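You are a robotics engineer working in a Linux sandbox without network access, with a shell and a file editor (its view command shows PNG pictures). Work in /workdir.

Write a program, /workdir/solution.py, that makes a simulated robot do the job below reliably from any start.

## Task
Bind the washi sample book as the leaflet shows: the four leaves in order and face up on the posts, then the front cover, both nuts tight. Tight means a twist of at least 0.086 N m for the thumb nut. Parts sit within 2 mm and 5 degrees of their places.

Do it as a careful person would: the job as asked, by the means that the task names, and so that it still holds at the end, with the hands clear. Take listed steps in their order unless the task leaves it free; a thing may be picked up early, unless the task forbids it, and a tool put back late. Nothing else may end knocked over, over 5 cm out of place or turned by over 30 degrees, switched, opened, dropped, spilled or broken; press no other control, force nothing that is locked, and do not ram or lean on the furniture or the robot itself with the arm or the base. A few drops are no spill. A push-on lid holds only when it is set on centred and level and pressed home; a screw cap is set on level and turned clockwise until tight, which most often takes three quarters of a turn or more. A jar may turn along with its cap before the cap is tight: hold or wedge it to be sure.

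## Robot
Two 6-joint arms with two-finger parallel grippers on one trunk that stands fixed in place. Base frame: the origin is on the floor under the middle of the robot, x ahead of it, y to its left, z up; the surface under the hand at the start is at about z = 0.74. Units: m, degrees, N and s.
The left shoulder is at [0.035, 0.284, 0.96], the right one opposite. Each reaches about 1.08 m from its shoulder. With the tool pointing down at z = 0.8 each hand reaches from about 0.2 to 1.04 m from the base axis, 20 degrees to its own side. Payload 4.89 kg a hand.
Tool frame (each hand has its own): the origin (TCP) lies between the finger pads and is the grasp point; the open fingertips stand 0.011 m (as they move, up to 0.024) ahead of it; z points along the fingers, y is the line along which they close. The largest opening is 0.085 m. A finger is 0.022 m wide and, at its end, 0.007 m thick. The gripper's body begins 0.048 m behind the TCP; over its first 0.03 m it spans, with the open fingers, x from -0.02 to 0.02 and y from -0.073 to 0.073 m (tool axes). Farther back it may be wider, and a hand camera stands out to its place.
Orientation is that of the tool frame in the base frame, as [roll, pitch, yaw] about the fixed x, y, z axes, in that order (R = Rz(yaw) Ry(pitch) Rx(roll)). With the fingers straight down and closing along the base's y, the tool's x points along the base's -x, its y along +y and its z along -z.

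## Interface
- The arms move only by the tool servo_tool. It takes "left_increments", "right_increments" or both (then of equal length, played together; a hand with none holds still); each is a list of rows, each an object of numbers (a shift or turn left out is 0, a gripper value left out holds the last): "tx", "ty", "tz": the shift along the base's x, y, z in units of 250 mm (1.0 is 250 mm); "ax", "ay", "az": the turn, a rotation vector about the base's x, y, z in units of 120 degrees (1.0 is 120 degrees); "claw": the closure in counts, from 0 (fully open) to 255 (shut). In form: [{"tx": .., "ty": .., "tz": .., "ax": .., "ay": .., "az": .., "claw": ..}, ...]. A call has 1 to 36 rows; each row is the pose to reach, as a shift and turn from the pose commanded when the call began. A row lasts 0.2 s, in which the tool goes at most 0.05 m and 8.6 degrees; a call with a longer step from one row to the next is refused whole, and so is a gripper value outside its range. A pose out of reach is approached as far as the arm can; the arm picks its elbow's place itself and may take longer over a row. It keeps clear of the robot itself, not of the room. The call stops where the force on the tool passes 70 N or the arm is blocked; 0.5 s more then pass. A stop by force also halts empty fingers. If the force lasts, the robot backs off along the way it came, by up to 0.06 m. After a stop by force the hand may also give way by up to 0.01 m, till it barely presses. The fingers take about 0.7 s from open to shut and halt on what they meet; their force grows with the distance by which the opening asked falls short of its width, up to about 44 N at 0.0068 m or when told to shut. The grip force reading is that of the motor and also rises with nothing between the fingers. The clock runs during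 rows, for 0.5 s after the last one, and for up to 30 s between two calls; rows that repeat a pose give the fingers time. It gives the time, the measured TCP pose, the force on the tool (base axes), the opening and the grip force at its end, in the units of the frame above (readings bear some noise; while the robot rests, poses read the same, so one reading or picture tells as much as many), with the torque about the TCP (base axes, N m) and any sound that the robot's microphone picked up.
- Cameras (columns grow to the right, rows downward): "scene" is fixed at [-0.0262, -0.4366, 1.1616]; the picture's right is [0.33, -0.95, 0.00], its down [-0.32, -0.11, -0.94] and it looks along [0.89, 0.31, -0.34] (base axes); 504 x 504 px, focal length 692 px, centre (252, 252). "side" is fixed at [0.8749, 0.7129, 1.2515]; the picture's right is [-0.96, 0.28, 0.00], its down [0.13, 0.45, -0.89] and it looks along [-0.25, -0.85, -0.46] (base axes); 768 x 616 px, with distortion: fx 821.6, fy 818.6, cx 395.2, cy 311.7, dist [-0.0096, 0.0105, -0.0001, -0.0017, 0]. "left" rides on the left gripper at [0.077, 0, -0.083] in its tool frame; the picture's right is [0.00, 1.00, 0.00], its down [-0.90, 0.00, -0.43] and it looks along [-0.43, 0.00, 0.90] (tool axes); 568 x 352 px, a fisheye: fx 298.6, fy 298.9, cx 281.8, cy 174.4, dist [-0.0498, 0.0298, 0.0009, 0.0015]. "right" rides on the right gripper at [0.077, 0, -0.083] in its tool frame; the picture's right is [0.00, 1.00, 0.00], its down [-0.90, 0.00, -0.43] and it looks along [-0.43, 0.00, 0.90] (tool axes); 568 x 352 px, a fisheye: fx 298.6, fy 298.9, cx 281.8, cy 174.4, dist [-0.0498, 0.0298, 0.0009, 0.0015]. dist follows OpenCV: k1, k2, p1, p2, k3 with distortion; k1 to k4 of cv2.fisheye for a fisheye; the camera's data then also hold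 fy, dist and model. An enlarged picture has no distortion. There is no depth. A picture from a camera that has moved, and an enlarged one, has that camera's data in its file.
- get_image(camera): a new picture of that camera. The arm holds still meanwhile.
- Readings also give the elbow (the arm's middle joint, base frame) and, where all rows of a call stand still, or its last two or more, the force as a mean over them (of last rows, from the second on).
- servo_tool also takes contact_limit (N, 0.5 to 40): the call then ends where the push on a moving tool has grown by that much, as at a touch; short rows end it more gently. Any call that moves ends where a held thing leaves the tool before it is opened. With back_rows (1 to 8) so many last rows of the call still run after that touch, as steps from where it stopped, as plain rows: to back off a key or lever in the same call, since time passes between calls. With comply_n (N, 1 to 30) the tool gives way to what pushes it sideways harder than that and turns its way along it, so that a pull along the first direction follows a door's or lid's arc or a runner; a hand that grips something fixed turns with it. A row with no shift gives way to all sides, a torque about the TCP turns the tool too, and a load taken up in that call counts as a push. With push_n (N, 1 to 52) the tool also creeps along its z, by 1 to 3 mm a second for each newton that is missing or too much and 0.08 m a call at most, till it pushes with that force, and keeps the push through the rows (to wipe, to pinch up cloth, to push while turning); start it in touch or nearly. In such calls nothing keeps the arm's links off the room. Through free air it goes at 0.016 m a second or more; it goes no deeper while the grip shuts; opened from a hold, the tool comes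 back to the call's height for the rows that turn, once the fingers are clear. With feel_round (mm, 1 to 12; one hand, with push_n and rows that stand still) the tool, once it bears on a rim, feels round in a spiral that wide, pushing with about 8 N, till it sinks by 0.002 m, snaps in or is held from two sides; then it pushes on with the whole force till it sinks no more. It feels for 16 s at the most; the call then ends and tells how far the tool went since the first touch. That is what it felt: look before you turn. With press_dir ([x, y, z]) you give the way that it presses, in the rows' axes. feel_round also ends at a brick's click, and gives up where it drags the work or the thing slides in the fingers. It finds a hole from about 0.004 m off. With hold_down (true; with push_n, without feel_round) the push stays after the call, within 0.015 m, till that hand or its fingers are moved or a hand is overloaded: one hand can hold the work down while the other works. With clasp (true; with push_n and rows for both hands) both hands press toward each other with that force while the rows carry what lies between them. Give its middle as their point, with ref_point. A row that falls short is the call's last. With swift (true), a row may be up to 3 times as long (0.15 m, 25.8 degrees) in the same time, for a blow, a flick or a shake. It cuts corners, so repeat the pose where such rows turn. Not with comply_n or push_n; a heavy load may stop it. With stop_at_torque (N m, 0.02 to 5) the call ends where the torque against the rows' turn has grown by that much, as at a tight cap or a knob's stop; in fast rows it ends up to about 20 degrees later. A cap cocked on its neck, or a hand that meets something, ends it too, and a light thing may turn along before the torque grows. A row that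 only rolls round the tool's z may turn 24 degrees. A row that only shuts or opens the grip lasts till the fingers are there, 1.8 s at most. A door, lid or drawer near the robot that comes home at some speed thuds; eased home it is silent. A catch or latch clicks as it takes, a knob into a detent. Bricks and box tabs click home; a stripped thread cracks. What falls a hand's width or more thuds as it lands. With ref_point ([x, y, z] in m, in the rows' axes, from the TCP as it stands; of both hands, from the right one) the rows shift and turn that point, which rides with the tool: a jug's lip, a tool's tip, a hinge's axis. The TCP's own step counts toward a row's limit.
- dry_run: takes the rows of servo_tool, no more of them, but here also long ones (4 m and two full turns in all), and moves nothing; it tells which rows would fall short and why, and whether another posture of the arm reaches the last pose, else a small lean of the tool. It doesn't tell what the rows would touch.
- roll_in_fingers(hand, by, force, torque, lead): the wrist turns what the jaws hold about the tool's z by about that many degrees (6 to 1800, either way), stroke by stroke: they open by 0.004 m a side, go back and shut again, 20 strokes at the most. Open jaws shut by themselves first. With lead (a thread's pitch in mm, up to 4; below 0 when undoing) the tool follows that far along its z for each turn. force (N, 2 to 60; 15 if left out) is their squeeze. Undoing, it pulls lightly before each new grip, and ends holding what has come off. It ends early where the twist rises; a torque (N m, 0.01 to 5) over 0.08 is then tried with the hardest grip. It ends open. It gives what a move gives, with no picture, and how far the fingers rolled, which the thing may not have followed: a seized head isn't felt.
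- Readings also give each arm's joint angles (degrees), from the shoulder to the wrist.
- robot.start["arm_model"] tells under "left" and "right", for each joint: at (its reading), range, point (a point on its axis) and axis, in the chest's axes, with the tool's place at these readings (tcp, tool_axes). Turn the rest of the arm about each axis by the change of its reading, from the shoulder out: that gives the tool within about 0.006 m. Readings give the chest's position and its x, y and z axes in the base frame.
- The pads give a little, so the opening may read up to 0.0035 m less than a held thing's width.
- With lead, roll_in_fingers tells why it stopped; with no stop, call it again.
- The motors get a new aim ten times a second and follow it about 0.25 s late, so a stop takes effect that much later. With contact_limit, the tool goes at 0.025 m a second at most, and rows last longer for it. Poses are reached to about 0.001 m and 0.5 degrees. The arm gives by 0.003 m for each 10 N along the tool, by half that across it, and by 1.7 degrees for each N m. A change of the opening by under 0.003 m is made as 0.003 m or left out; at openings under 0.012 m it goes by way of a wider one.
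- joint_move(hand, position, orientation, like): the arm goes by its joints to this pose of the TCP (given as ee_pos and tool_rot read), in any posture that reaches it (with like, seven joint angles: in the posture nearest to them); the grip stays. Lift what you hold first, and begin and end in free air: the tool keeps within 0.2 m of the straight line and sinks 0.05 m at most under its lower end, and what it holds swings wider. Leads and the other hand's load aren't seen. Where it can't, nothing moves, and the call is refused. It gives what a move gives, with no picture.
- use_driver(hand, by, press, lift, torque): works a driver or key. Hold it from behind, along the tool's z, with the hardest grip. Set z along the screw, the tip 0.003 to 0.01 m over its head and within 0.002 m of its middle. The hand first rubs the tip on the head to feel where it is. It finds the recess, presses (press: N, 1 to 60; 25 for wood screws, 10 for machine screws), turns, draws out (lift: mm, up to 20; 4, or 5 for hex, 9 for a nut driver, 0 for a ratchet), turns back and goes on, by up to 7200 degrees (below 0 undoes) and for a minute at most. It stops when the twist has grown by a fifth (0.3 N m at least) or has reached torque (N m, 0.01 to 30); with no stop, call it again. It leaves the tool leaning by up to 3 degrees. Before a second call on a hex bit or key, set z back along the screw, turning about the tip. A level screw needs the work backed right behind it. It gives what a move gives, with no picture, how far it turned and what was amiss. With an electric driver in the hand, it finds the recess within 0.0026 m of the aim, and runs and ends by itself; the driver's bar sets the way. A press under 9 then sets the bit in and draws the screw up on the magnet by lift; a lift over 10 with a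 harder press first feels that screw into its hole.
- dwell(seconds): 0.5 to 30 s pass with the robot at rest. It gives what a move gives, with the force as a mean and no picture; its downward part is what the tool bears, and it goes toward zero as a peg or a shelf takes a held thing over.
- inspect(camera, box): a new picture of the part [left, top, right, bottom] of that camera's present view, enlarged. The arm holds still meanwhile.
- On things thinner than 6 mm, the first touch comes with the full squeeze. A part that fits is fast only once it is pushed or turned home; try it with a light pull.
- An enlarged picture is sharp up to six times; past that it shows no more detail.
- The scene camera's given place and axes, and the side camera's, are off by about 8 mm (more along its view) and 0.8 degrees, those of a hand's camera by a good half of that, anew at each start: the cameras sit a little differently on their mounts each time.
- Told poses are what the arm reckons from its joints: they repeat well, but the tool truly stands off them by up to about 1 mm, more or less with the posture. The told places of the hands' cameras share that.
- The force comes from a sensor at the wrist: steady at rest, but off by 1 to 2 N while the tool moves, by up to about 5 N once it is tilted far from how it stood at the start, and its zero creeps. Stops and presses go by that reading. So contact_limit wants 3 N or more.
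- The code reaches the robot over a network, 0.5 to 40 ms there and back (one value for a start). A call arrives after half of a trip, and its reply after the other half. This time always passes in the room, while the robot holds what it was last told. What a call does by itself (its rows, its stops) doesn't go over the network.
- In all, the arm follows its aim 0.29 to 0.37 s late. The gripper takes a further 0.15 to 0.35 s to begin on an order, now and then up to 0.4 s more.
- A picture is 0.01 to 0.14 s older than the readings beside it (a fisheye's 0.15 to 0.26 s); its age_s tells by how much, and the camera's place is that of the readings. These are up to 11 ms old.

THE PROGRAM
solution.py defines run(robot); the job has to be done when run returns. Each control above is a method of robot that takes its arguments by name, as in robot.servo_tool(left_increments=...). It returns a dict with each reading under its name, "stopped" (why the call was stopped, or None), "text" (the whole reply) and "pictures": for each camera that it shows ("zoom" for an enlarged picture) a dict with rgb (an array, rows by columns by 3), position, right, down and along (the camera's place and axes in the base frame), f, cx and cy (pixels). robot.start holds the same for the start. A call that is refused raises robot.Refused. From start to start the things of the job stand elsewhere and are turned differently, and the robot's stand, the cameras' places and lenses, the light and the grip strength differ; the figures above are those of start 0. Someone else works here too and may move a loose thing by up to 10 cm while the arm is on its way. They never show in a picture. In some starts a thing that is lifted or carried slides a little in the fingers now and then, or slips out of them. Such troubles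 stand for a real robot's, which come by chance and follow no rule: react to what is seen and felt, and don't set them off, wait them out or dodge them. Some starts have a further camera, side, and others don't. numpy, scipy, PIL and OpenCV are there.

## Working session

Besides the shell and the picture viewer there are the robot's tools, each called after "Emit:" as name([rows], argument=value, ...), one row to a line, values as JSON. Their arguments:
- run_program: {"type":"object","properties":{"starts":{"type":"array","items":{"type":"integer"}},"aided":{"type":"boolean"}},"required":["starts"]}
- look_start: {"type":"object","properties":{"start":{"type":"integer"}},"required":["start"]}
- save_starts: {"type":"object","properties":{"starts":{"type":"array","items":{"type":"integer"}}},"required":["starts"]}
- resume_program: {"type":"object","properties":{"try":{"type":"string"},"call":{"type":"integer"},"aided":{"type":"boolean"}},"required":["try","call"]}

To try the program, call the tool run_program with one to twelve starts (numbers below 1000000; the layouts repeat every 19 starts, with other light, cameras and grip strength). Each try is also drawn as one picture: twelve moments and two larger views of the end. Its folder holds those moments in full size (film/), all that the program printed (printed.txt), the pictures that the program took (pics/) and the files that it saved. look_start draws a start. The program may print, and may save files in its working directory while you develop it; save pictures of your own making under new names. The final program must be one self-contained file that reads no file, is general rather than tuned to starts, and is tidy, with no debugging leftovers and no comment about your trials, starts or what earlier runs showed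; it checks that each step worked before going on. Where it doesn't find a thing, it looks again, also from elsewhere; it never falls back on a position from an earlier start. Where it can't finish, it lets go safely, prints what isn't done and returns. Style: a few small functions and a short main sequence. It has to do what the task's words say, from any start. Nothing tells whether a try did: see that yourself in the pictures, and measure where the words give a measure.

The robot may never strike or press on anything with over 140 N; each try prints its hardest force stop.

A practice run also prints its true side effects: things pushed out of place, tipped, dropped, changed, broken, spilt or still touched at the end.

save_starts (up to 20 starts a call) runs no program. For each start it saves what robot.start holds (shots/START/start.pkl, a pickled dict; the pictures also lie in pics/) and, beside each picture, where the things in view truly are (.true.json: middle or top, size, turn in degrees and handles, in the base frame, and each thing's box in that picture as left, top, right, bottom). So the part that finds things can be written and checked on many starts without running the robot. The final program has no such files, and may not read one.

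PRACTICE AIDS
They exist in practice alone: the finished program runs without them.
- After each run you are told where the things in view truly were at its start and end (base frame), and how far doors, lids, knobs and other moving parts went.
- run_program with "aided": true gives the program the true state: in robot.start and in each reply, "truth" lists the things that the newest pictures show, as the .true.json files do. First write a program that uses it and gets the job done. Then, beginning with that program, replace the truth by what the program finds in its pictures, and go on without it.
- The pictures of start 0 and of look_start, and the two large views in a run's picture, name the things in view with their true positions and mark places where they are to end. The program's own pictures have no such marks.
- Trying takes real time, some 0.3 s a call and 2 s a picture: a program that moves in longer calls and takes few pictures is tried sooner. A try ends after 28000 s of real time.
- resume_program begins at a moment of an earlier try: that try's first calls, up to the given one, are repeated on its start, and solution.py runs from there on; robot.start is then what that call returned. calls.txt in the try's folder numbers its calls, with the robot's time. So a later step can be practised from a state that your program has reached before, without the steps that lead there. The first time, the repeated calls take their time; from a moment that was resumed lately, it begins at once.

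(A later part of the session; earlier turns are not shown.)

```bash
cd /workdir && cat src/c_vision.py
```

```text
# ---------------------------------------------------------------- seeing parts in pictures

FREE, LEVEL = 0.05, 1e-6  # how far a fit may tilt a part (rad)


def solve(residuals, guess, spread, scale, rounds=4):
    """Robust least squares; spread tells how far each unknown may be expected to lie from zero."""
    guess, stiffness = np.array(guess, float), 1 / np.square(spread)
    for _ in range(rounds):
        errors = residuals(guess)
        slopes = np.column_stack([(residuals(guess + nudge) - errors) / 1e-6 for nudge in 1e-6 * np.eye(len(guess))])
        weights = 1 / (scale + errors ** 2 / scale) ** 2
        guess -= np.linalg.solve(slopes.T @ (weights[:, None] * slopes) + np.diag(stiffness),
                                 slopes.T @ (weights * errors) + stiffness * guess)
    return guess


def likeness(colours, own):
    """1 for the colour own, also in some shade, and 0 for a clearly different one."""
    change = np.log(colours + 15) - np.log(own + 15)
    shade = change.mean(-1)
    return np.exp(-np.square(change - shade[..., None]).sum(-1) / 0.25 ** 2 - (shade / 0.55) ** 2)


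def cluttered(view, points):
    """At which points a picture shows something else than the bare mat."""
    change = np.log(view.colours(view.project(points)) + 15) - np.log(np.add(MAT_COLOUR, 15))
    shade = change.mean(-1)
    return (np.linalg.norm(change - shade[..., None], axis=-1) > 0.25) & (shade > -0.4) | (shade > 0.9)


def find_mat(views, plane):
    """The work mat's pose on a plane: where the pictures get lighter outward all along its outline."""
    step, ticks = 5 * MM, range(-600, 601, 5)
    points = apply(plane, grid(ticks, ticks)).reshape(len(ticks), -1, 3).swapaxes(0, 1)
    rises = 0
    for view in views:
        pixels = view.project(points)
        light = cv2.GaussianBlur(np.log(view.colours(pixels).mean(-1) + 15), (0, 0), 1.2)
        rises += np.clip(np.gradient(light), -0.1, 0.1) * view.holds(pixels)
    outflow = np.gradient(rises[0], axis=0) + np.gradient(rises[1], axis=1)
    size, middle, peaks = np.round(MAT_SIZE / step).astype(int) + 1, len(ticks) // 2, []
    for angle in range(180):
        turned = cv2.warpAffine(outflow, cv2.getRotationMatrix2D((middle, middle), angle, 1), outflow.shape)
        _, score, _, (column, row) = cv2.minMaxLoc(cv2.blur(turned, size.tolist(), borderType=cv2.BORDER_CONSTANT))
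        peaks.append((score, frame(yaw=angle) @ frame(((column - middle) * step, (row - middle) * step, 0))))
    return plane @ max(peaks, key=lambda peak: peak[0])[1]


class Edges:
    """Where a picture shows a part's own colour to end, within reach of its outline at a pose."""

    def __init__(self, view, part, pose, reach):
        pixels = view.project(apply(pose, part.points))
        along = unit(view.project(apply(pose, part.points + 1e-4 * np.cross(part.normals, [0, 0, 1]))) - pixels)
        across = along[:, ::-1] * [1, -1]
        gain = ((view.project(apply(pose, part.points + 1e-4 * part.normals)) - pixels) * across).sum(1) / 1e-4
        across *= np.sign(gain)[:, None]
        span = np.clip(reach * abs(gain), 2, 70)
        steps = np.arange(-np.ceil(span.max()) - 3, np.ceil(span.max()) + 3.1, 0.5)
        lines = pixels[:, None] + steps[:, None] * across[:, None]
        colours = sum(view.colours(lines + shift * along[:, None]) for shift in (-1.5, 0, 1.5)) / 3
        own = likeness(colours, np.median(view.colours(view.project(apply(pose, part.plain))), axis=0))
        rise = np.linalg.norm(colours[:, 8:-4] - colours[:, 4:-8], axis=-1)
        inside, outside, steps = own[:, :-12], own[:, 12:], steps[6:-6]
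        peak = (rise >= np.roll(rise, 1, 1)) & (rise >= np.roll(rise, -1, 1)) & (abs(steps) < span[:, None])
        merit = peak * np.sqrt(rise) * (part.round or np.minimum(4 * inside, 1) * (inside > 1.3 * outside))
        rows, best = np.arange(len(pixels)), np.clip(merit.argmax(1), 1, len(steps) - 2)
        before, top, after = (rise[rows, best + k] for k in (-1, 0, 1))
        offset = steps[best] + np.clip(0.25 * (after - before) / np.maximum(2 * top - before - after, 1e-6), -0.5, 0.5)
        found = (merit[rows, best] > 2) & view.holds(pixels)
        self.view, self.points, self.side = view, part.points[found], part.side[found]
        self.pixels, self.across = (pixels + offset[:, None] * across)[found], across[found]
        self.scale, self.gain = np.maximum(span[found] / 4, 0.7), abs(gain[found])

    def errors(self, pose, camera=None):
        return ((self.view.project(apply(pose, self.points), camera) - self.pixels) * self.across).sum(1)


def fit(view, part, pose, reach=4 * MM, rise=5 * MM, lean=FREE):
    """Moves a part's pose onto its edges. Also gives the share of each side of its outline that was seen."""
    change, spread = np.zeros(6), [0.02, 0.02, rise, lean, lean, 0.2]
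    for span in (reach, reach * 0.7, reach / 2, reach / 4, 0.7 * MM, 0.5 * MM):
        edges = Edges(view, part, pose @ screw(change), max(span, 0.5 * MM))
        change = solve(lambda x: edges.errors(pose @ screw(x)), change, spread, edges.scale)
    pose = pose @ screw(change)
    close = abs(edges.errors(pose)) < np.maximum(0.3 * MM * edges.gain, 0.8)
    return pose, np.bincount(edges.side[close], minlength=part.side.max() + 1) / np.bincount(part.side)


def features(rgb):
    red, green, blue = np.moveaxis(rgb, -1, 0)
    return np.dstack([(red + green + blue) / 3, red - green, (red + green) / 2 - blue]).astype(np.float32)


def match(plan, drawing):
    """Normalised correlation of a drawing with each place of a plan."""
    pattern = drawing - drawing.mean((0, 1))
    height, width = pattern.shape[:2]
    product = cv2.matchTemplate(plan, pattern / np.linalg.norm(pattern), cv2.TM_CCORR)
    variance = (cv2.blur(plan ** 2, (width, height)) - cv2.blur(plan, (width, height)) ** 2).sum(-1)
    variance = variance[height // 2:, width // 2:][:product.shape[0], :product.shape[1]]
    return product / np.sqrt((np.maximum(variance, 0) + 100) * height * width)


def search(view, part, plane, half, count=4):
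    """The poses on a plane, up to half from its origin, where the picture is most like the part."""
    step = 1 * MM if part.round else 3 * MM
    drawing = features(part.drawing(step))
    plan = features(view.plan(plane, half + np.linalg.norm(part.extent), step))
    size = len(plan)
    peaks = []
    for angle in [0] if part.round else range(0, 360, 5):
        turn = cv2.getRotationMatrix2D((size // 2, size // 2), angle, 1)
        scores = match(cv2.warpAffine(plan, turn, (size, size)), drawing)
        rows, columns = np.nonzero((scores > 0.5) & (scores == cv2.dilate(scores, np.ones((9, 9)))))
        for row, column in zip(rows, columns):
            at = (np.array([column - scores.shape[1] // 2, row - scores.shape[0] // 2, 0])) * step
            peaks.append((scores[row, column], plane @ frame(yaw=angle) @ frame(at)))
    poses = []
    for _, pose in sorted(peaks, key=lambda peak: -peak[0]):
        if len(poses) < count and all(np.linalg.norm(pose[:3, 3] - p[:3, 3]) > part.width / 2 for p in poses):
            poses.append(pose)
    return poses


def resemblance(view, part, pose):
    """The best correlation with the part's drawing close to a pose, either way round."""
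    step = 1 * MM if part.round else 2 * MM
    drawing = features(part.drawing(step))
    plan = features(view.plan(pose, part.extent[0] + 4 * step, step))
    plan = plan[(len(plan) - len(drawing)) // 2 - 4:][:len(drawing) + 8]
    return max(match(plan, drawing).max(), match(plan[::-1, ::-1].copy(), drawing).max())


def recognised(view, part, pose, least=0.45):
    """Whether the picture is enough like a sheet at a pose, and not clearly more like another sheet."""
    rivals = [resemblance(view, other, pose) - 0.03 for other in [BACK, *LEAFLET_ORDER] if other is not part]
    return resemblance(view, part, pose) > max(least, *rivals)


def outlined(shares):
    """Whether enough of a part's outline was seen to trust its pose."""
    return np.sort(shares[:4])[-3:].min() > 0.5


def sharpest(view, points, normals, half):
    """The level shift of an outline that lays it on the picture's edges, and how clearly it beats other shifts."""
    def sharpness(shifts):
        shifted = points + shifts[:, None]
        inner, outer = (view.colours(view.project(shifted + side * 0.17 * MM * normals)) for side in (-1, 1))
        return np.sqrt(np.linalg.norm(outer - inner, axis=-1)).mean(1)

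    best, margin = np.zeros(3), None
    for span, step in ((half, 0.2 * MM), (0.25 * MM, 0.05 * MM)):
        ticks = np.arange(-span, span + step / 2, step)
        shifts = best + [(x, y, 0) for x in ticks for y in ticks]
        scores = sharpness(shifts)
        best = shifts[scores.argmax()]
        margin = margin or scores.max() / np.median(scores)
    return best, margin


def find_post(view, tip, length, half=2.4 * MM):
    """Where the tip of a post is that is expected at tip and stands out by length, and how clearly it shows."""
    away = frame(tip, np.degrees(np.arctan2(*(tip - view.pose[:3, 3])[1::-1])))
    outline = [(x, y, 0, nx, ny, 0) for x, y, nx, ny in rim((0, 0), 1.5, 24)]
    outline += [(x, y, -1.5, nx, ny, 0) for x, y, nx, ny in rim((0, 0), 2.5, 32) if nx > -0.01]
    outline += [(0, 2.5 * side, -z, 0, side, 0) for side in (-1, 1) for z in np.linspace(1.5, length / MM, 10)]
    outline = np.array(outline)
    shift, margin = sharpest(view, apply(away, outline[:, :3] * MM), outline[:, 3:] @ away[:3, :3].T, half)
    return tip + shift, margin


def fit_nut(view, guess):
    """The pose of a standing nut close to a guess, and the shares of its rim and bore that were seen."""
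    shift, _ = sharpest(view, apply(guess, NUT.points), NUT.normals @ guess[:3, :3].T, 4 * MM)
    return fit(view, NUT, frame(shift) @ guess, reach=0.8 * MM)


def brassy(colours):
    red, green, blue = np.moveaxis(colours, -1, 0)
    return (blue < 0.45 * red) & (green > 0.55 * red) & (green < 0.85 * red)


def lying_nut(view, floor, half):
    """The pose of a nut that lies on its side, or None. From above, its knurling shows as fine parallel grooves."""
    step = 0.2 * MM
    plane = lifted(floor, 0.85 * NUT.width)
    plan = view.plan(plane, half, step)
    light = np.log(plan[..., 0] + 15)
    fine = light - cv2.medianBlur(light, 5)
    slope = cv2.Sobel(fine, -1, 1, 0) + 1j * cv2.Sobel(fine, -1, 0, 1)
    grain = np.where(brassy(cv2.blur(plan, (5, 5))), -slope ** 2 / (abs(slope) ** 2 + 0.05 ** 2), 0)
    grain = cv2.GaussianBlur(np.dstack([grain.real, grain.imag]), (0, 0), 3 * MM / step) @ [1, 1j]
    log("  grooves %.2f" % abs(grain).max())  #D
    if abs(grain).max() < 0.22:
        return None
    _, patches = cv2.connectedComponents(np.uint8(abs(grain) > 0.55 * abs(grain).max()))
    rows, columns = np.nonzero(patches == patches.flat[abs(grain).argmax()])
    at = np.array([columns.mean() - len(plan) // 2, rows.mean() - len(plan) // 2, 0]) * step
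    middle = plane @ frame(at, np.angle(grain[rows, columns].sum(), deg=True) / 2)
    collar = grid([-5, -5.5, -6, -6.5], range(-4, 5)) - [0, 0, 2 * MM]
    log("  collar", [brassy(view.colours(view.project(apply(pose, collar)))).mean() for pose in (middle, middle @ frame(yaw=180))])  #D
    middle = max(middle, middle @ frame(yaw=180),
                 key=lambda pose: brassy(view.colours(view.project(apply(pose, collar)))).sum())
    return lifted(middle, -0.35 * NUT.width) @ frame((KNURL / 2, 0, 0), 0, 90)


def nuts_below(view, floor, half):
    """The nuts that a picture from straight above shows on a floor. A standing one may be upside down."""
    bores = search(view, BORE, lifted(floor, NUT.thickness), half)
    nuts = [pose for pose in bores if resemblance(view, BORE, pose) > 0.56]
    lying = lying_nut(view, floor, half)
    log("  below", [fmt(p) for p in nuts], fmt(lying))  #D
    if lying is not None and all(distance(lying, nut) > 0.8 * NUT.width for nut in nuts):
        nuts.append(lying)
    return nuts
```

```bash
cd /workdir && cat src/f_sheets.py src/h_main.py
```

```text
# ---------------------------------------------------------------- putting sheets on the posts

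BITE = 5 * MM
PUSH = 35 * MM
NUDGES = np.array([(0, 0, 0), (1, 0, 0), (-1, 0, 0), (0, 0.8, 0), (0, -0.8, 0)]) * MM


def sheet_grip(part, flip, lean, along):
    """The tool's pose in a sheet's frame: across its width, with the fingertips just below it."""
    return tips_at((along * MM, 0, -BITE), flip, lean, part.width)


def beside(desk, hand, grip):
    """Where to hold a sheet so that the camera shows it and the book together."""
    camera = grip @ hand.mount
    in_focus = camera[0, 3] - (camera[2, 3] + CARRY) * camera[0, 2] / camera[2, 2] + 8 * MM * np.sign(grip[0, 0])
    return hand.level(desk.book, CARRY + BITE) @ frame((-in_focus, -78 * MM, 0))


def lack_of_room(desk, hand, view, place, along):
    """0 where the fingers can go down on both sides of a sheet and past it."""
    footprint = apply(place, grid(range(along - 12, along + 13, 4), [-36, -33, -30, -27, 27, 30, 33, 36]))
    return obstruction(desk, view, footprint) + 0.1 * (footprint[:, 2].min() < hand.mat + BITE + 1 * MM)


def plan_grip(desk, part, place, hands, view=None):
    """The hand and the grip that serve best where a sheet lies, over the book and, if it has to go back, at its rest.
    Where the fingers cannot go down past the sheet, the tool leans: their corners still bite its edges."""
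    def cost(hand, flip, lean, along):
        grip = sheet_grip(part, flip, lean, along)
        stations = [hand.level(place, 0), hand.level(place, 60 * MM), desk.book, beside(desk, hand, grip)]
        strain = hand.strain([pose @ grip for pose in stations])
        strain_at_rest = hand.strain([hand.level(desk.homes.get(part, place), 50 * MM) @ grip])
        upright = crowding[along] > 0.03 and abs(lean) < 18
        low_corner = along - 13 * np.sign(round(grip[2, 0] * grip[0, 0], 3))
        return (1000 * max(strain - 1, 0) + 20 * max(strain_at_rest - 1, 0) + strain
                + 3 * crowding[along] + 2 * crowding[low_corner] + 3 * upright + (flip == desk.shunned(0, 180))
                + abs(lean) / (20 if lean < 0 else 40) + abs(along) / 100)

    spots = [along for along in range(-52, 53, 13) if part.tab is None or abs(along - part.tab) > 29]
    crowding = {along: lack_of_room(desk, hands[0], view, place, along) if view else 0 for along in range(-65, 66, 13)}
    choices = itertools.product(hands, (0, 180), range(-30, 31, 6), spots)
    hand, *grip = min(choices, key=lambda choice: cost(*choice))
    log("plan" if view else "preplan", part.name, hand.side, *grip, "%.2f" % cost(hand, *grip), np.array(list(crowding.values())))  #D
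    return hand, sheet_grip(part, *grip)


def find_sheet(desk, part):
    """Brings a hand over a sheet; gives the hand, its picture and the sheet's pose."""
    for guess in desk.sightings(part):
        hand, grip = plan_grip(desk, part, guess, list(desk.hands.values()))
        desk.travel(hand, hand.level(guess, 57 * MM) @ grip)
        view = hand.look(apply(guess, 1.4 * part.points))
        place = measure(view, part, guess, hand.mat + np.array([16, 9, 2]) * MM, TIPPINGS)
        if place is not None:
            return hand, view, levelled(place) if tilt(place) < 1.5 else place
    raise Unfinished(f"the {part.name} was not found")


def pick_sheet(desk, hand, part, view, place, home):
    """Takes a sheet by its long edges; false if it lies so that the fingers do not get it.
    Over the book they stay above the bound sheets, which would otherwise come off with it."""
    on_rest = abs(apply(place, HOLES) - apply(home, HOLES)).max() < 6 * MM and place[2, 3] > hand.mat + 12 * MM
    roll = np.arcsin(place[2, 1])
    width = part.width * np.cos(roll) + part.thickness * abs(np.sin(roll))
    low_edge = lifted(place @ frame(roll=-np.degrees(roll)), -part.width / 2 * abs(np.sin(roll)))
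    tool = low_edge @ plan_grip(desk, part, low_edge, [hand], None if on_rest else view)[1]
    if desk.over_stack(tool @ frame((0, 0, finger_length(width))), [15 * MM, 0]):
        tool = lifted(tool, max(hand.mat + desk.height() + 0.6 * MM - apply(tool, fingertips(width))[:, 2].min(), 0))
        log("  over stack")  #D
    depth = CARRY - hand.clearance(tool)
    hand.move(lifted(tool, depth), width + (PLAY if on_rest else 7 * MM), rest=2)
    hand.lower(depth, 4 * MM)
    return hand.take(place, width, home)


def make_room(hand, part):
    """Sweeps the fingers to both sides just over a sheet, so that their backs move aside what is too close to it."""
    hand.rise(hand.aim[2, 3] + 10 * MM)
    hand.set_gap(0.6 * part.width)
    hand.lower(hand.clearance(hand.pose), 3 * MM)
    over = lifted(hand.aim, 1.5 * MM)
    log("ROOM %.1f" % (hand.clearance(over) / MM))  #D
    for side in (0, 20, -20, 0):
        hand.move(over @ frame((0, side * MM, 0)), pace=5 * MM, contact_limit=15)


def push_sheet(desk, hand, view, place):
    """Pushes a sheet by an edge that the fingers can reach: downhill, toward bare mat, and rather nearer than away."""
    def cost(side):
        shift = -PUSH * unit(side)
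        room = grid(range(-80, 81, 8), range(-42, 43, 6)) + shift
        room = room[np.any(abs(room[:, :2]) > [72 * MM, 27 * MM], axis=1)]
        reach = hand.posture(downward(apply(place, shift), 0))[0]
        return cluttered(view, apply(place, room)).sum() / 300 - 2 * place[2, :3] @ unit(side) + 1.5 * reach

    for side in sorted([*grid([-70, 70], [0]), *grid([0], [-30, 25])], key=cost)[:3]:
        way = -unit(place[:3, :3] @ side * [1, 1, 0])
        start = apply(place, side) - 16 * MM * way - [0, 0, 2.5 * MM]
        depth = CARRY + hand.mat - start[2]
        tools = [tips_at(start + [0, 0, depth], heading(place) + yaw, lean, 0)
                 for lean in (0, -15, -30) for yaw in range(0, 360, 90)]
        tool = min(tools, key=lambda pose: max(hand.strain([pose]), 0.97))
        desk.travel(hand, tool, 0)
        hand.lower(depth, 3 * MM)
        log("PUSH", side / MM, "%.1f" % ((hand.clearance(hand.pose) + hand.mat - start[2]) / MM), "%.0f" % tilt(tool))  #D
        if hand.clearance(hand.pose) < start[2] - hand.mat + 1.5 * MM:
            hand.move(frame((PUSH + 5 * MM) * way) @ hand.aim, pace=5 * MM, contact_limit=15)
            return


def thread_sheet(desk, hand, part):
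    """Lowers the held sheet over the posts and lets it go there; false if that did not work."""
    for nudge in NUDGES:
        if abs(hand.cant()) > 7 or not hand.carry(beside(desk, hand, inverse(hand.held))):
            return False
        sheet = hand.pose @ hand.held
        view = hand.look(np.r_[apply(sheet, part.points), apply(hand.level(desk.book, desk.height()), BACK.points)])
        sheet = measure(view, part, sheet, [sheet[2, 3]], TIPPINGS)
        if sheet is None or not see_book(desk, hand, view, desk.book):
            return False
        log("held", fmt(hand.held), "->", fmt(inverse(hand.pose) @ sheet))  #D
        hand.held = inverse(hand.pose) @ sheet
        if not hand.carry(lifted(desk.book, POST_HEIGHT + part.thickness + 10 * MM)):
            return False
        hand.aim_load(desk.book @ frame(nudge + [0, 0, POST_HEIGHT + part.thickness + 2.5 * MM]))
        hand.lower(hand.clearance(hand.pose) - desk.height() - 1 * MM)
        below_tips = desk.book[2, 3] + POST_HEIGHT - (hand.pose @ hand.held)[2, 3] + part.thickness
        log("lowered", "%.1f" % (below_tips / MM), sense(hand))  #D
        if hand.holding() and below_tips > 1.8 * MM:
            hand.let_go()
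            return True
        hand.rise(hand.aim[2, 3] + 12 * MM, 5 * MM)
    return False


def lies_on_stack(desk, hand, part, pose):
    if pose is None:
        return False
    error = inverse(hand.level(desk.book, desk.height() + part.thickness)) @ pose
    log("on stack?", fmt(error))  #D
    return (np.linalg.norm(error[:2, 3]) < 5 * MM and abs(error[2, 3]) < 2 * MM
            and tilt(error) < 2 and abs(heading(error)) < 5)


def see_bound(desk, hand, part):
    """Backs off from a sheet that was let go, and looks whether it has dropped into its place."""
    hand.move(lifted(hand.aim, 35 * MM), pace=15 * MM, rest=2)
    expected = hand.level(desk.book, desk.height() + part.thickness)
    view = hand.look(apply(expected, 1.1 * part.points))
    return lies_on_stack(desk, hand, part, measure(view, part, expected, [expected[2, 3]]))


def bind(desk, part):
    remedies = itertools.cycle(["make room", "push"])
    for _ in desk.attempts():
        hand, view, place = find_sheet(desk, part)
        home = desk.homes.setdefault(part, place)
        if lies_on_stack(desk, hand, part, place):
            break
        if pick_sheet(desk, hand, part, view, place, home):
            if thread_sheet(desk, hand, part) and see_bound(desk, hand, part):
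                break
        elif next(remedies) == "make room" and not desk.over_stack(place, 15 * MM):
            make_room(hand, part)
        else:
            push_sheet(desk, hand, view, place)
        take_stock(desk)
    else:
        raise Unfinished(f"the {part.name} could not be put on the posts")
    desk.bound.append(part)


def run(robot):
    desk = Desk(robot)
    to_do = [f"the {part.name} on the posts" for part in LEAFLET_ORDER] + ["the first nut", "the second nut"]
    try:
        prepare(desk)
        for part in LEAFLET_ORDER:
            bind(desk, part)
            to_do.pop(0)
        for hole in HOLES:
            fasten(desk, hole)
            to_do.pop(0)
        print("The book is bound and both nuts are tight.")
    except (Unfinished, robot.Refused) as trouble:
        print(f"Stopped: {trouble}. Not done: {', '.join(to_do)}.")
    for hand in desk.hands.values():
        hand.put_back()
        hand.park()
```

```bash
cd /workdir && cat src/a_base.py src/a_debug.py src/b_parts.py src/b_view.py src/d_hand.py
```

```text
"""Binds the washi sample book: four leaves and the front cover onto the posts, then both thumb nuts tight.

All things are found and measured with the hands' cameras. Poses are 4 x 4 matrices in the base frame.
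"""
import itertools

import cv2
import numpy as np
from scipy.spatial.transform import Rotation

MM = 0.001


def frame(at=(0, 0, 0), yaw=0.0, pitch=0.0, roll=0.0):
    pose = np.eye(4)
    pose[:3, :3] = Rotation.from_euler("xyz", [roll, pitch, yaw], degrees=True).as_matrix()
    pose[:3, 3] = at
    return pose


def screw(six):
    """The pose made of a shift (m) and a rotation vector (rad)."""
    pose = np.eye(4)
    pose[:3, :3] = Rotation.from_rotvec(six[3:6]).as_matrix()
    pose[:3, 3] = six[:3]
    return pose


def inverse(pose):
    return np.linalg.inv(pose)


def apply(pose, points):
    return np.asarray(points, float) @ pose[:3, :3].T + pose[:3, 3]


def lifted(pose, height):
    return frame((0, 0, height)) @ pose


def heading(pose):
    return np.degrees(np.arctan2(pose[1, 0], pose[0, 0]))


def tilt(pose):
    return np.degrees(np.arccos(np.clip(abs(pose[2, 2]), 0, 1)))


def distance(pose, other):
    """How far apart two poses are, seen from above."""
    return np.linalg.norm(pose[:2, 3] - other[:2, 3])


def levelled(pose):
    return frame(pose[:3, 3], heading(pose))


def unit(vectors):
    return vectors / np.maximum(np.linalg.norm(vectors, axis=-1, keepdims=True), 1e-12)


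def wrapped(degrees):
    return (degrees + 180) % 360 - 180


def grid(xs, ys):
    return np.array([(x, y, 0) for x in xs for y in ys]) * MM
import pickle, sys  #D
np.set_printoptions(precision=2, suppress=True, linewidth=200)  #D
COUNT = [0]  #D
def log(*a):  #D
    with open("log.txt", "a") as f: print(*a, file=f)  #D
def keep(hand, picture):  #D
    COUNT[0] += 1  #D
    name = sys._getframe(2).f_code.co_name  #D
    pickle.dump(dict(picture, mount=hand.mount, tool=hand.pose, side=hand.side, gap=hand.gap, mat=hand.mat, held=hand.held), open("p%03d_%s.pkl" % (COUNT[0], name), "wb"))  #D
    log("  pic", COUNT[0], name, hand.side, hand.reply["time"], "land", (hand.pose - hand.aim)[:3, 3] / MM)  #D
def fmt(p): return "None" if p is None else "(%.1f %.1f %.1f yaw %.2f tilt %.2f)" % (*(p[:3, 3] / MM), heading(p), tilt(p))  #D
def sense(h): return "F %s T %s gap %.4f grip %s" % (h.reply[h.side + "_contact_force"], h.reply[h.side + "_torque"], h.gap, h.reply[h.side + "_grip_force"])  #D


# ---------------------------------------------------------------- the parts
# A part's frame lies in the middle of its top face. On a sheet, x runs along it and y to its spine.

HOLES = np.array([[-45, 16, 0], [45, 16, 0]]) * MM
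POST_HEIGHT = 18 * MM
MAT_COLOUR, MAT_SIZE = (50, 52, 56), np.array([680, 360]) * MM


def edge(start, end):
    """Points along a straight edge (mm) that has the part on its left, with their outward normals."""
    start, end = np.array(start, float), np.array(end, float)
    length = np.linalg.norm(end - start)
    way = (end - start) / length
    return [[*(start + s * way), way[1], -way[0]] for s in np.arange(2, length - 1.9, 2)]


def rim(centre, radius, count, outward=1):
    ways = [(np.cos(a), np.sin(a)) for a in np.linspace(0, 2 * np.pi, count, endpoint=False)]
    return [[centre[0] + radius * c, centre[1] + radius * s, outward * c, outward * s] for c, s in ways]


class Part:
    """Outline and colours of a part's top face; all arguments are in mm."""

    def __init__(self, name, thickness, width, sides, plain, paint, extent):
        self.name, self.thickness, self.width = name, thickness * MM, width * MM
        outline = np.array([point for side in sides for point in side])
        self.side = np.concatenate([[k] * len(side) for k, side in enumerate(sides)])
        self.points = np.c_[outline[:, :2] * MM, np.zeros(len(outline))]
        self.normals = np.c_[outline[:, 2:], np.zeros(len(outline))]
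        self.plain = np.c_[np.array(plain) * MM, np.zeros(len(plain))]
        self.paint, self.extent = paint, np.array(extent) * MM
        self.round = len(sides) < 4

    def drawing(self, step):
        """How the part looks on the mat from above, at one pixel a step."""
        counts = 2 * np.round(self.extent / step).astype(int) + 1
        x, y = np.meshgrid(*[(np.arange(4 * n) - 2 * n + 0.5) * step / 4 / MM for n in counts])
        fine = np.full((*x.shape, 3), MAT_COLOUR, np.float32)
        for shape, colour in self.paint:
            if len(shape) == 1:
                fine[np.hypot(x, y) < shape[0]] = colour
            else:
                fine[(x > shape[0]) & (x < shape[1]) & (y > shape[2]) & (y < shape[3])] = colour
        return cv2.resize(fine, tuple(counts.tolist()), interpolation=cv2.INTER_AREA)


def sheet(name, thickness, colour, patches=(), tab=None, fore=-25, holes=True):
    paint = [((-70, 70, fore, 25), colour), *patches]
    fore_edge = edge((-70, fore), (70, fore))
    if tab is not None:
        paint.append(((tab - 15, tab + 15, fore - 8, fore), colour))
        fore_edge = [point for point in fore_edge if abs(point[0] - tab) > 18]
        fore_edge += edge((tab - 14, fore - 8), (tab + 14, fore - 8))
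    sides = [edge((70, 25), (-70, 25)), fore_edge, edge((70, fore), (70, 25)), edge((-70, 25), (-70, fore))]
    sides += [rim(hole / MM, 3.25, 12, -1) for hole in HOLES if holes]
    plain = [(x, y) for x in (-62, -34, -20, -7, 7, 20, 34, 62) for y in (11, 16, 21)]
    part = Part(name, thickness, 25 - fore, sides, plain, paint, (80, 42))
    part.tab = tab
    return part


def leaf(name, tab, colour, swatches):
    patches = [((25.8 * k - 10, 25.8 * k + 10, -21.5, 5.5), c) for k, c in enumerate(swatches, -2)]
    return sheet(name + " leaf", 2, colour, patches, tab)


def nut_face(name, extent):
    return Part(name, 11, 18, [rim((0, 0), 9, 48), rim((0, 0), 2.8, 32, -1)], [p[:2] for p in rim((0, 0), 5.8, 12)],
                [((9,), (220, 175, 80)), ((2.8,), (25, 20, 10))], (extent, extent))


BROWN = (178, 143, 91)
BACK = sheet("back cover", 3, BROWN, fore=-33, holes=False)
BLUE = leaf("blue", 51.4, (118, 174, 225),
            [(87, 141, 207), (167, 204, 233), (80, 101, 158), (198, 221, 234), (144, 146, 203)])
GREEN = leaf("green", 17.1, (124, 195, 119),
             [(79, 141, 93), (170, 209, 120), (216, 211, 92), (95, 130, 105), (213, 119, 69)])
YELLOW = leaf("yellow", -17.1, (230, 205, 95),
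              [(230, 118, 85), (236, 185, 113), (218, 92, 89), (235, 215, 135), (228, 107, 69)])
PINK = leaf("pink", -51.4, (230, 146, 177),
            [(227, 115, 153), (234, 176, 197), (215, 91, 135), (234, 198, 210), (209, 88, 133)])
FRONT = sheet("front cover", 3, BROWN, [((-55, 55, -22, 4), (222, 219, 206)), ((-54, -37, -17, -1), (187, 91, 114)),
                                        ((39, 51, -15, -3), (202, 166, 54))])
LEAFLET_ORDER = [BLUE, GREEN, YELLOW, PINK, FRONT]
NUT = nut_face("thumb nut", 14)
BORE = nut_face("thumb nut's middle", 6)
KNURL = 8 * MM  # the height of a nut without the collar under it


class View:
    """A picture with the pose of its camera."""

    def __init__(self, picture, pose):
        self.picture, self.pose = picture, pose
        self.rgb = cv2.GaussianBlur(np.asarray(picture["rgb"], np.float32), (0, 0), 0.7)

    def project(self, points, camera=None):
        camera = self.pose if camera is None else camera
        local = (np.asarray(points, float) - camera[:3, 3]) @ camera[:3, :3]
        flat = local[..., :2] / np.maximum(local[..., 2:], 1e-4)
        picture = self.picture
        if picture.get("model") == "fisheye":
            radius = np.maximum(np.linalg.norm(flat, axis=-1, keepdims=True), 1e-9)
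            angle = np.arctan(radius)
            flat = flat / radius * angle * np.polyval([*picture["dist"][3::-1], 1], angle ** 2)
        return flat * [picture["f"], picture.get("fy", picture["f"])] + [picture["cx"] - 0.5, picture["cy"] - 0.5]

    def holds(self, pixels):
        height, width = self.rgb.shape[:2]
        return np.all((pixels >= 1) & (pixels <= [width - 2, height - 2]), axis=-1)

    def colours(self, pixels):
        table = np.clip(pixels, -9, 9999).astype(np.float32).reshape(-1, pixels.shape[-2], 2)
        found = cv2.remap(self.rgb, table, None, cv2.INTER_LINEAR, borderMode=cv2.BORDER_REPLICATE)
        return found.reshape(*pixels.shape[:-1], 3)

    def plan(self, plane, half, step):
        """The picture redrawn on a plane, with columns along its x and rows along its y."""
        size = 2 * round(half / step) + 1
        ticks = (np.arange(2 * size) - size + 0.5) * step / 2
        x, y = np.meshgrid(ticks, ticks)
        pixels = self.project(apply(plane, np.dstack([x, y, 0 * x])))
        fine = np.where(self.holds(pixels)[..., None], self.colours(pixels), np.float32(MAT_COLOUR))
        return cv2.resize(fine, (size, size), interpolation=cv2.INTER_AREA)


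# ---------------------------------------------------------------- the hands

PARKS = {"left": (0.42, 0.40, 1.02), "right": (0.38, -0.40, 1.02)}
FIRST_JOINTS = {"left": (0.06, 0.42, 0.96), "right": (0.06, -0.42, 0.96)}
WRIST, FULL_REACH, FULL_TWIST = 0.2419, 0.808, 168
MAT_GUESS = 0.748
CARRY = 32 * MM
WIDE, PLAY, SQUEEZE = 85 * MM, 12 * MM, 3.5 * MM


def downward(at, yaw):
    """A tool pose with the fingers down and the camera toward yaw."""
    return frame(at, yaw, 0, 180)


def finger_length(gap):
    """How far the fingertips stand ahead of the TCP."""
    return np.interp(gap / MM, [8, 18, 32, 50, 65, 85], [24.2, 24.3, 23.6, 21.2, 18.0, 11.4]) * MM


def fingertips(gap):
    return np.array([[x * 11 * MM, y * gap / 2, finger_length(gap)] for x in (-1, 1) for y in (-1, 1)])


def tips_at(point, yaw, lean, gap):
    """A leaning tool pose that has the fingertips round a point, and their lowest corners level with it."""
    tool = downward((0, 0, 0), yaw) @ frame(pitch=lean)
    tips = apply(tool, fingertips(gap))
    return frame(point - np.r_[tips[:, :2].mean(0), tips[:, 2].min()]) @ tool


class Hand:
    """An arm with its gripper and camera. pose is where the tool is, aim where it was sent."""

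    def __init__(self, robot, side):
        self.robot, self.side = robot, side
        self.read(robot.start)
        self.aim, self.asked = self.pose, WIDE
        picture = robot.start["pictures"][side]
        camera = frame(picture["position"])
        camera[:3, :3] = Rotation.from_matrix(np.c_[picture["right"], picture["down"], picture["along"]]).as_matrix()
        self.lens, self.mount = View(picture, camera), inverse(self.pose) @ camera
        self.mat, self.stop = MAT_GUESS, ""
        self.held = self.home = None

    def read(self, reply):
        roll, pitch, yaw = reply[self.side + "_tool_rot"]
        self.pose = frame(reply[self.side + "_ee_pos"], yaw, pitch, roll)
        self.gap = reply[self.side + "_finger_gap"]
        self.reply = reply  #D

    def level(self, pose, height):
        """A pose laid level at a height over the mat, as this arm reckons it."""
        return frame((*pose[:2, 3], self.mat + height), heading(pose))

    def clearance(self, pose):
        """How high the fingertips are over the mat at a pose of the tool."""
        return apply(pose, fingertips(self.gap))[:, 2].min() - self.mat

    def posture(self, pose):
        """How far the arm stretches for a pose, its bearing, and the last joint's twist."""
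        offset = 0.134 if self.side == "left" else -0.134
        wrist = pose[:3, 3] - WRIST * pose[:3, 2] - FIRST_JOINTS[self.side]
        bearing = np.arctan2(wrist[1], wrist[0]) + np.arcsin(offset / max(np.hypot(*wrist[:2]), 0.14))
        across = np.array([-np.sin(bearing), np.cos(bearing), 0])
        reach = np.linalg.norm(wrist - 0.1 * unit(np.cross(pose[:3, 2], across)) + offset * across)
        return reach, np.degrees(bearing), wrapped(heading(pose) - 180 - np.degrees(bearing))

    def twisted(self, at, twist):
        """The downward pose at a point that gives the last joint this twist."""
        return downward(at, self.posture(downward(at, 0))[1] + 180 + twist)

    def strain(self, poses):
        """Grows toward the arm's limits, and is over 1 where a pose is beyond them."""
        postures = np.array([self.posture(pose) for pose in poses])
        return max(postures[:, 0].max() / FULL_REACH, 0.5 + 0.5 * abs(postures[:, 2]).max() / FULL_TWIST)

    def path(self, goal, pace):
        """Poses from the present aim to a goal. They turn the way that keeps the last joint in its range,
        and come nearer to the robot where a leaning tool would swing the wrist out of reach."""
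        turn = sum(self.posture(goal)[1:]) - sum(self.posture(self.aim)[1:])
        if abs(wrapped(turn)) < 4:
            turn = wrapped(turn)
        rest = Rotation.from_matrix(self.aim[:3, :3].T @ (frame(yaw=-turn) @ goal)[:3, :3]).as_rotvec()
        shift = goal[:3, 3] - self.aim[:3, 3]
        swing = WRIST * np.radians(max(tilt(self.aim), tilt(goal))) * np.radians(abs(turn))
        rows = max((np.linalg.norm(shift) + swing) / pace, (abs(turn) + np.degrees(np.linalg.norm(rest))) / 8.3)
        speeds = np.ones(1) if rows <= 1 else np.r_[1 / 3, 2 / 3, np.ones(int(rows)), 2 / 3, 1 / 3]
        poses, farthest = [], max(FULL_REACH, self.posture(self.aim)[0], self.posture(goal)[0])
        for share in np.cumsum(speeds) / speeds.sum():
            pose = frame(yaw=share * turn) @ self.aim @ screw(np.r_[0, 0, 0, share * rest])
            pose[:3, 3] = self.aim[:3, 3] + share * shift
            reach, bearing, _ = self.posture(pose)
            pose[:3, 3] -= 1.2 * max(reach - farthest, 0) * frame(yaw=bearing)[:3, 0]
            poses.append(pose)
        return poses

    def play(self, poses, gap=None, **options):
        """Goes through poses in one call; true if nothing stopped the hand."""
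        rows = []
        for pose in poses:
            turn = Rotation.from_matrix(pose[:3, :3] @ self.aim[:3, :3].T).as_rotvec(degrees=True)
            values = np.r_[(pose[:3, 3] - self.aim[:3, 3]) / 0.25, turn / 120].tolist()
            rows.append(dict(zip(("tx", "ty", "tz", "ax", "ay", "az"), values)))
        if gap is not None:
            self.asked = gap
            rows[0]["claw"] = int(np.clip((85.2 - gap / MM) / 0.3345, 0, 255))
        reply = self.robot.servo_tool(**{self.side + "_increments": rows}, **options)
        self.read(reply)
        self.stop = reply["stopped"] or ""
        arrived = not self.stop and not any("out of reach" in key for key in reply)
        self.aim = poses[-1] if arrived else self.pose
        if not arrived: log("   STOP", self.side, reply["time"], self.stop[:110] or "SHORT", "off", (self.pose[:3, 3] - poses[-1][:3, 3]) / MM, sense(self))  #D
        return arrived

    def move(self, goal, gap=None, pace=45 * MM, rest=0, **options):
        poses = self.path(goal, pace) + [goal] * rest
        return all(self.play(poses[k:k + 36], gap, **options) for k in range(0, len(poses), 36))

    def roll(self, degrees, step, lead=0.0, **options):
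        """Turns clockwise about the tool's own axis, advancing by lead for each turn."""
        angles = np.linspace(0, degrees, int(abs(degrees) / step) + 2)[1:]
        return self.play([self.aim @ frame((0, 0, lead * angle / 360), angle) for angle in angles], **options)

    def rise(self, height, pace=45 * MM):
        """Goes straight up till the TCP is at least that high."""
        if self.aim[2, 3] < height:
            self.move(lifted(self.aim, height - self.aim[2, 3]), pace=pace)

    def lower(self, depth, pace=2 * MM):
        """Goes straight down; true if it met nothing on the way."""
        start = self.aim
        free = self.move(lifted(start, -depth), pace=pace, rest=1, contact_limit=3)
        if not free:
            self.aim = lifted(start, self.pose[2, 3] - start[2, 3])
        return free

    def set_gap(self, gap):
        self.play([self.aim] * 4, gap)

    def holding(self):
        return self.gap > self.asked + 1.5 * MM

    def cant(self):
        """By how many degrees the held part slopes from one finger to the other."""
        return -np.degrees(np.arcsin(self.held[1, 2])) * np.sign(self.held[1, 1])

    def take(self, place, width, home):
        """Closes on a part that lies between the fingers and lifts it; false if they did not close on it."""
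        self.set_gap(width - SQUEEZE)
        log("gripped", "nut" if width < 0.03 else "sheet", "%.1f" % ((self.gap - width) / MM), sense(self))  #D
        if abs(self.gap - width) > 1.8 * MM:
            self.set_gap(width + PLAY / 2)
            return False
        self.home, self.held = home, inverse(self.pose) @ place
        self.rise(self.aim[2, 3] + CARRY - self.clearance(self.pose), 10 * MM)
        return True

    def carry(self, goal):
        """Brings the held part to rest at a pose; true if it got there and is still in the fingers."""
        return self.holding() and self.move(goal @ inverse(self.held), pace=30 * MM, rest=2) and self.holding()

    def aim_load(self, goal):
        """Brings the held part to a pose and takes out the error with which the arm arrives."""
        self.carry(goal)
        for _ in range(3):
            error = (goal - self.pose @ self.held)[:3, 3]
            log("   aim", error / MM, "yaw %.2f" % wrapped(heading(goal) - heading(self.pose @ self.held)))  #D
            if np.linalg.norm(error[:2]) < 0.5 * MM:
                break
            self.move(frame(error * [1, 1, 0]) @ self.aim, rest=1)

    def let_go(self):
        self.set_gap(min(self.gap + PLAY, WIDE))

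    def put_back(self):
        """Sets down what the hand still holds where it belongs, and goes clear."""
        if self.holding():
            self.rise(self.aim[2, 3] + CARRY + 10 * MM - self.clearance(self.pose), 10 * MM)
            self.carry(self.level(self.home, CARRY + 20 * MM) @ frame(roll=self.cant()))
        if self.holding():
            self.lower((self.pose @ self.held)[2, 3] - self.home[2, 3], 3 * MM)
            self.let_go()
        self.rise(self.mat + 0.08)

    def park(self):
        if np.linalg.norm(self.aim[:3, 3] - PARKS[self.side]) > 0.02:
            self.rise(self.mat + 0.11)
            self.move(downward(PARKS[self.side], 180))

    def look(self, points=None):
        """A picture by the hand's camera, enlarged round the points if some are given."""
        if points is None:
            picture = self.robot.get_image(camera=self.side)["pictures"][self.side]
        else:
            pixels = self.lens.project(points, self.pose @ self.mount)
            size = np.array(self.lens.rgb.shape[1::-1])
            low = np.clip(pixels.min(0) - 14, 0, size - 40)
            box = np.r_[low, np.clip(pixels.max(0) + 14, low + 40, size)].astype(int).tolist()
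            picture = self.robot.inspect(camera=self.side, box=box)["pictures"]["zoom"]
        keep(self, picture)  #D
        return View(picture, self.pose @ self.mount)
```

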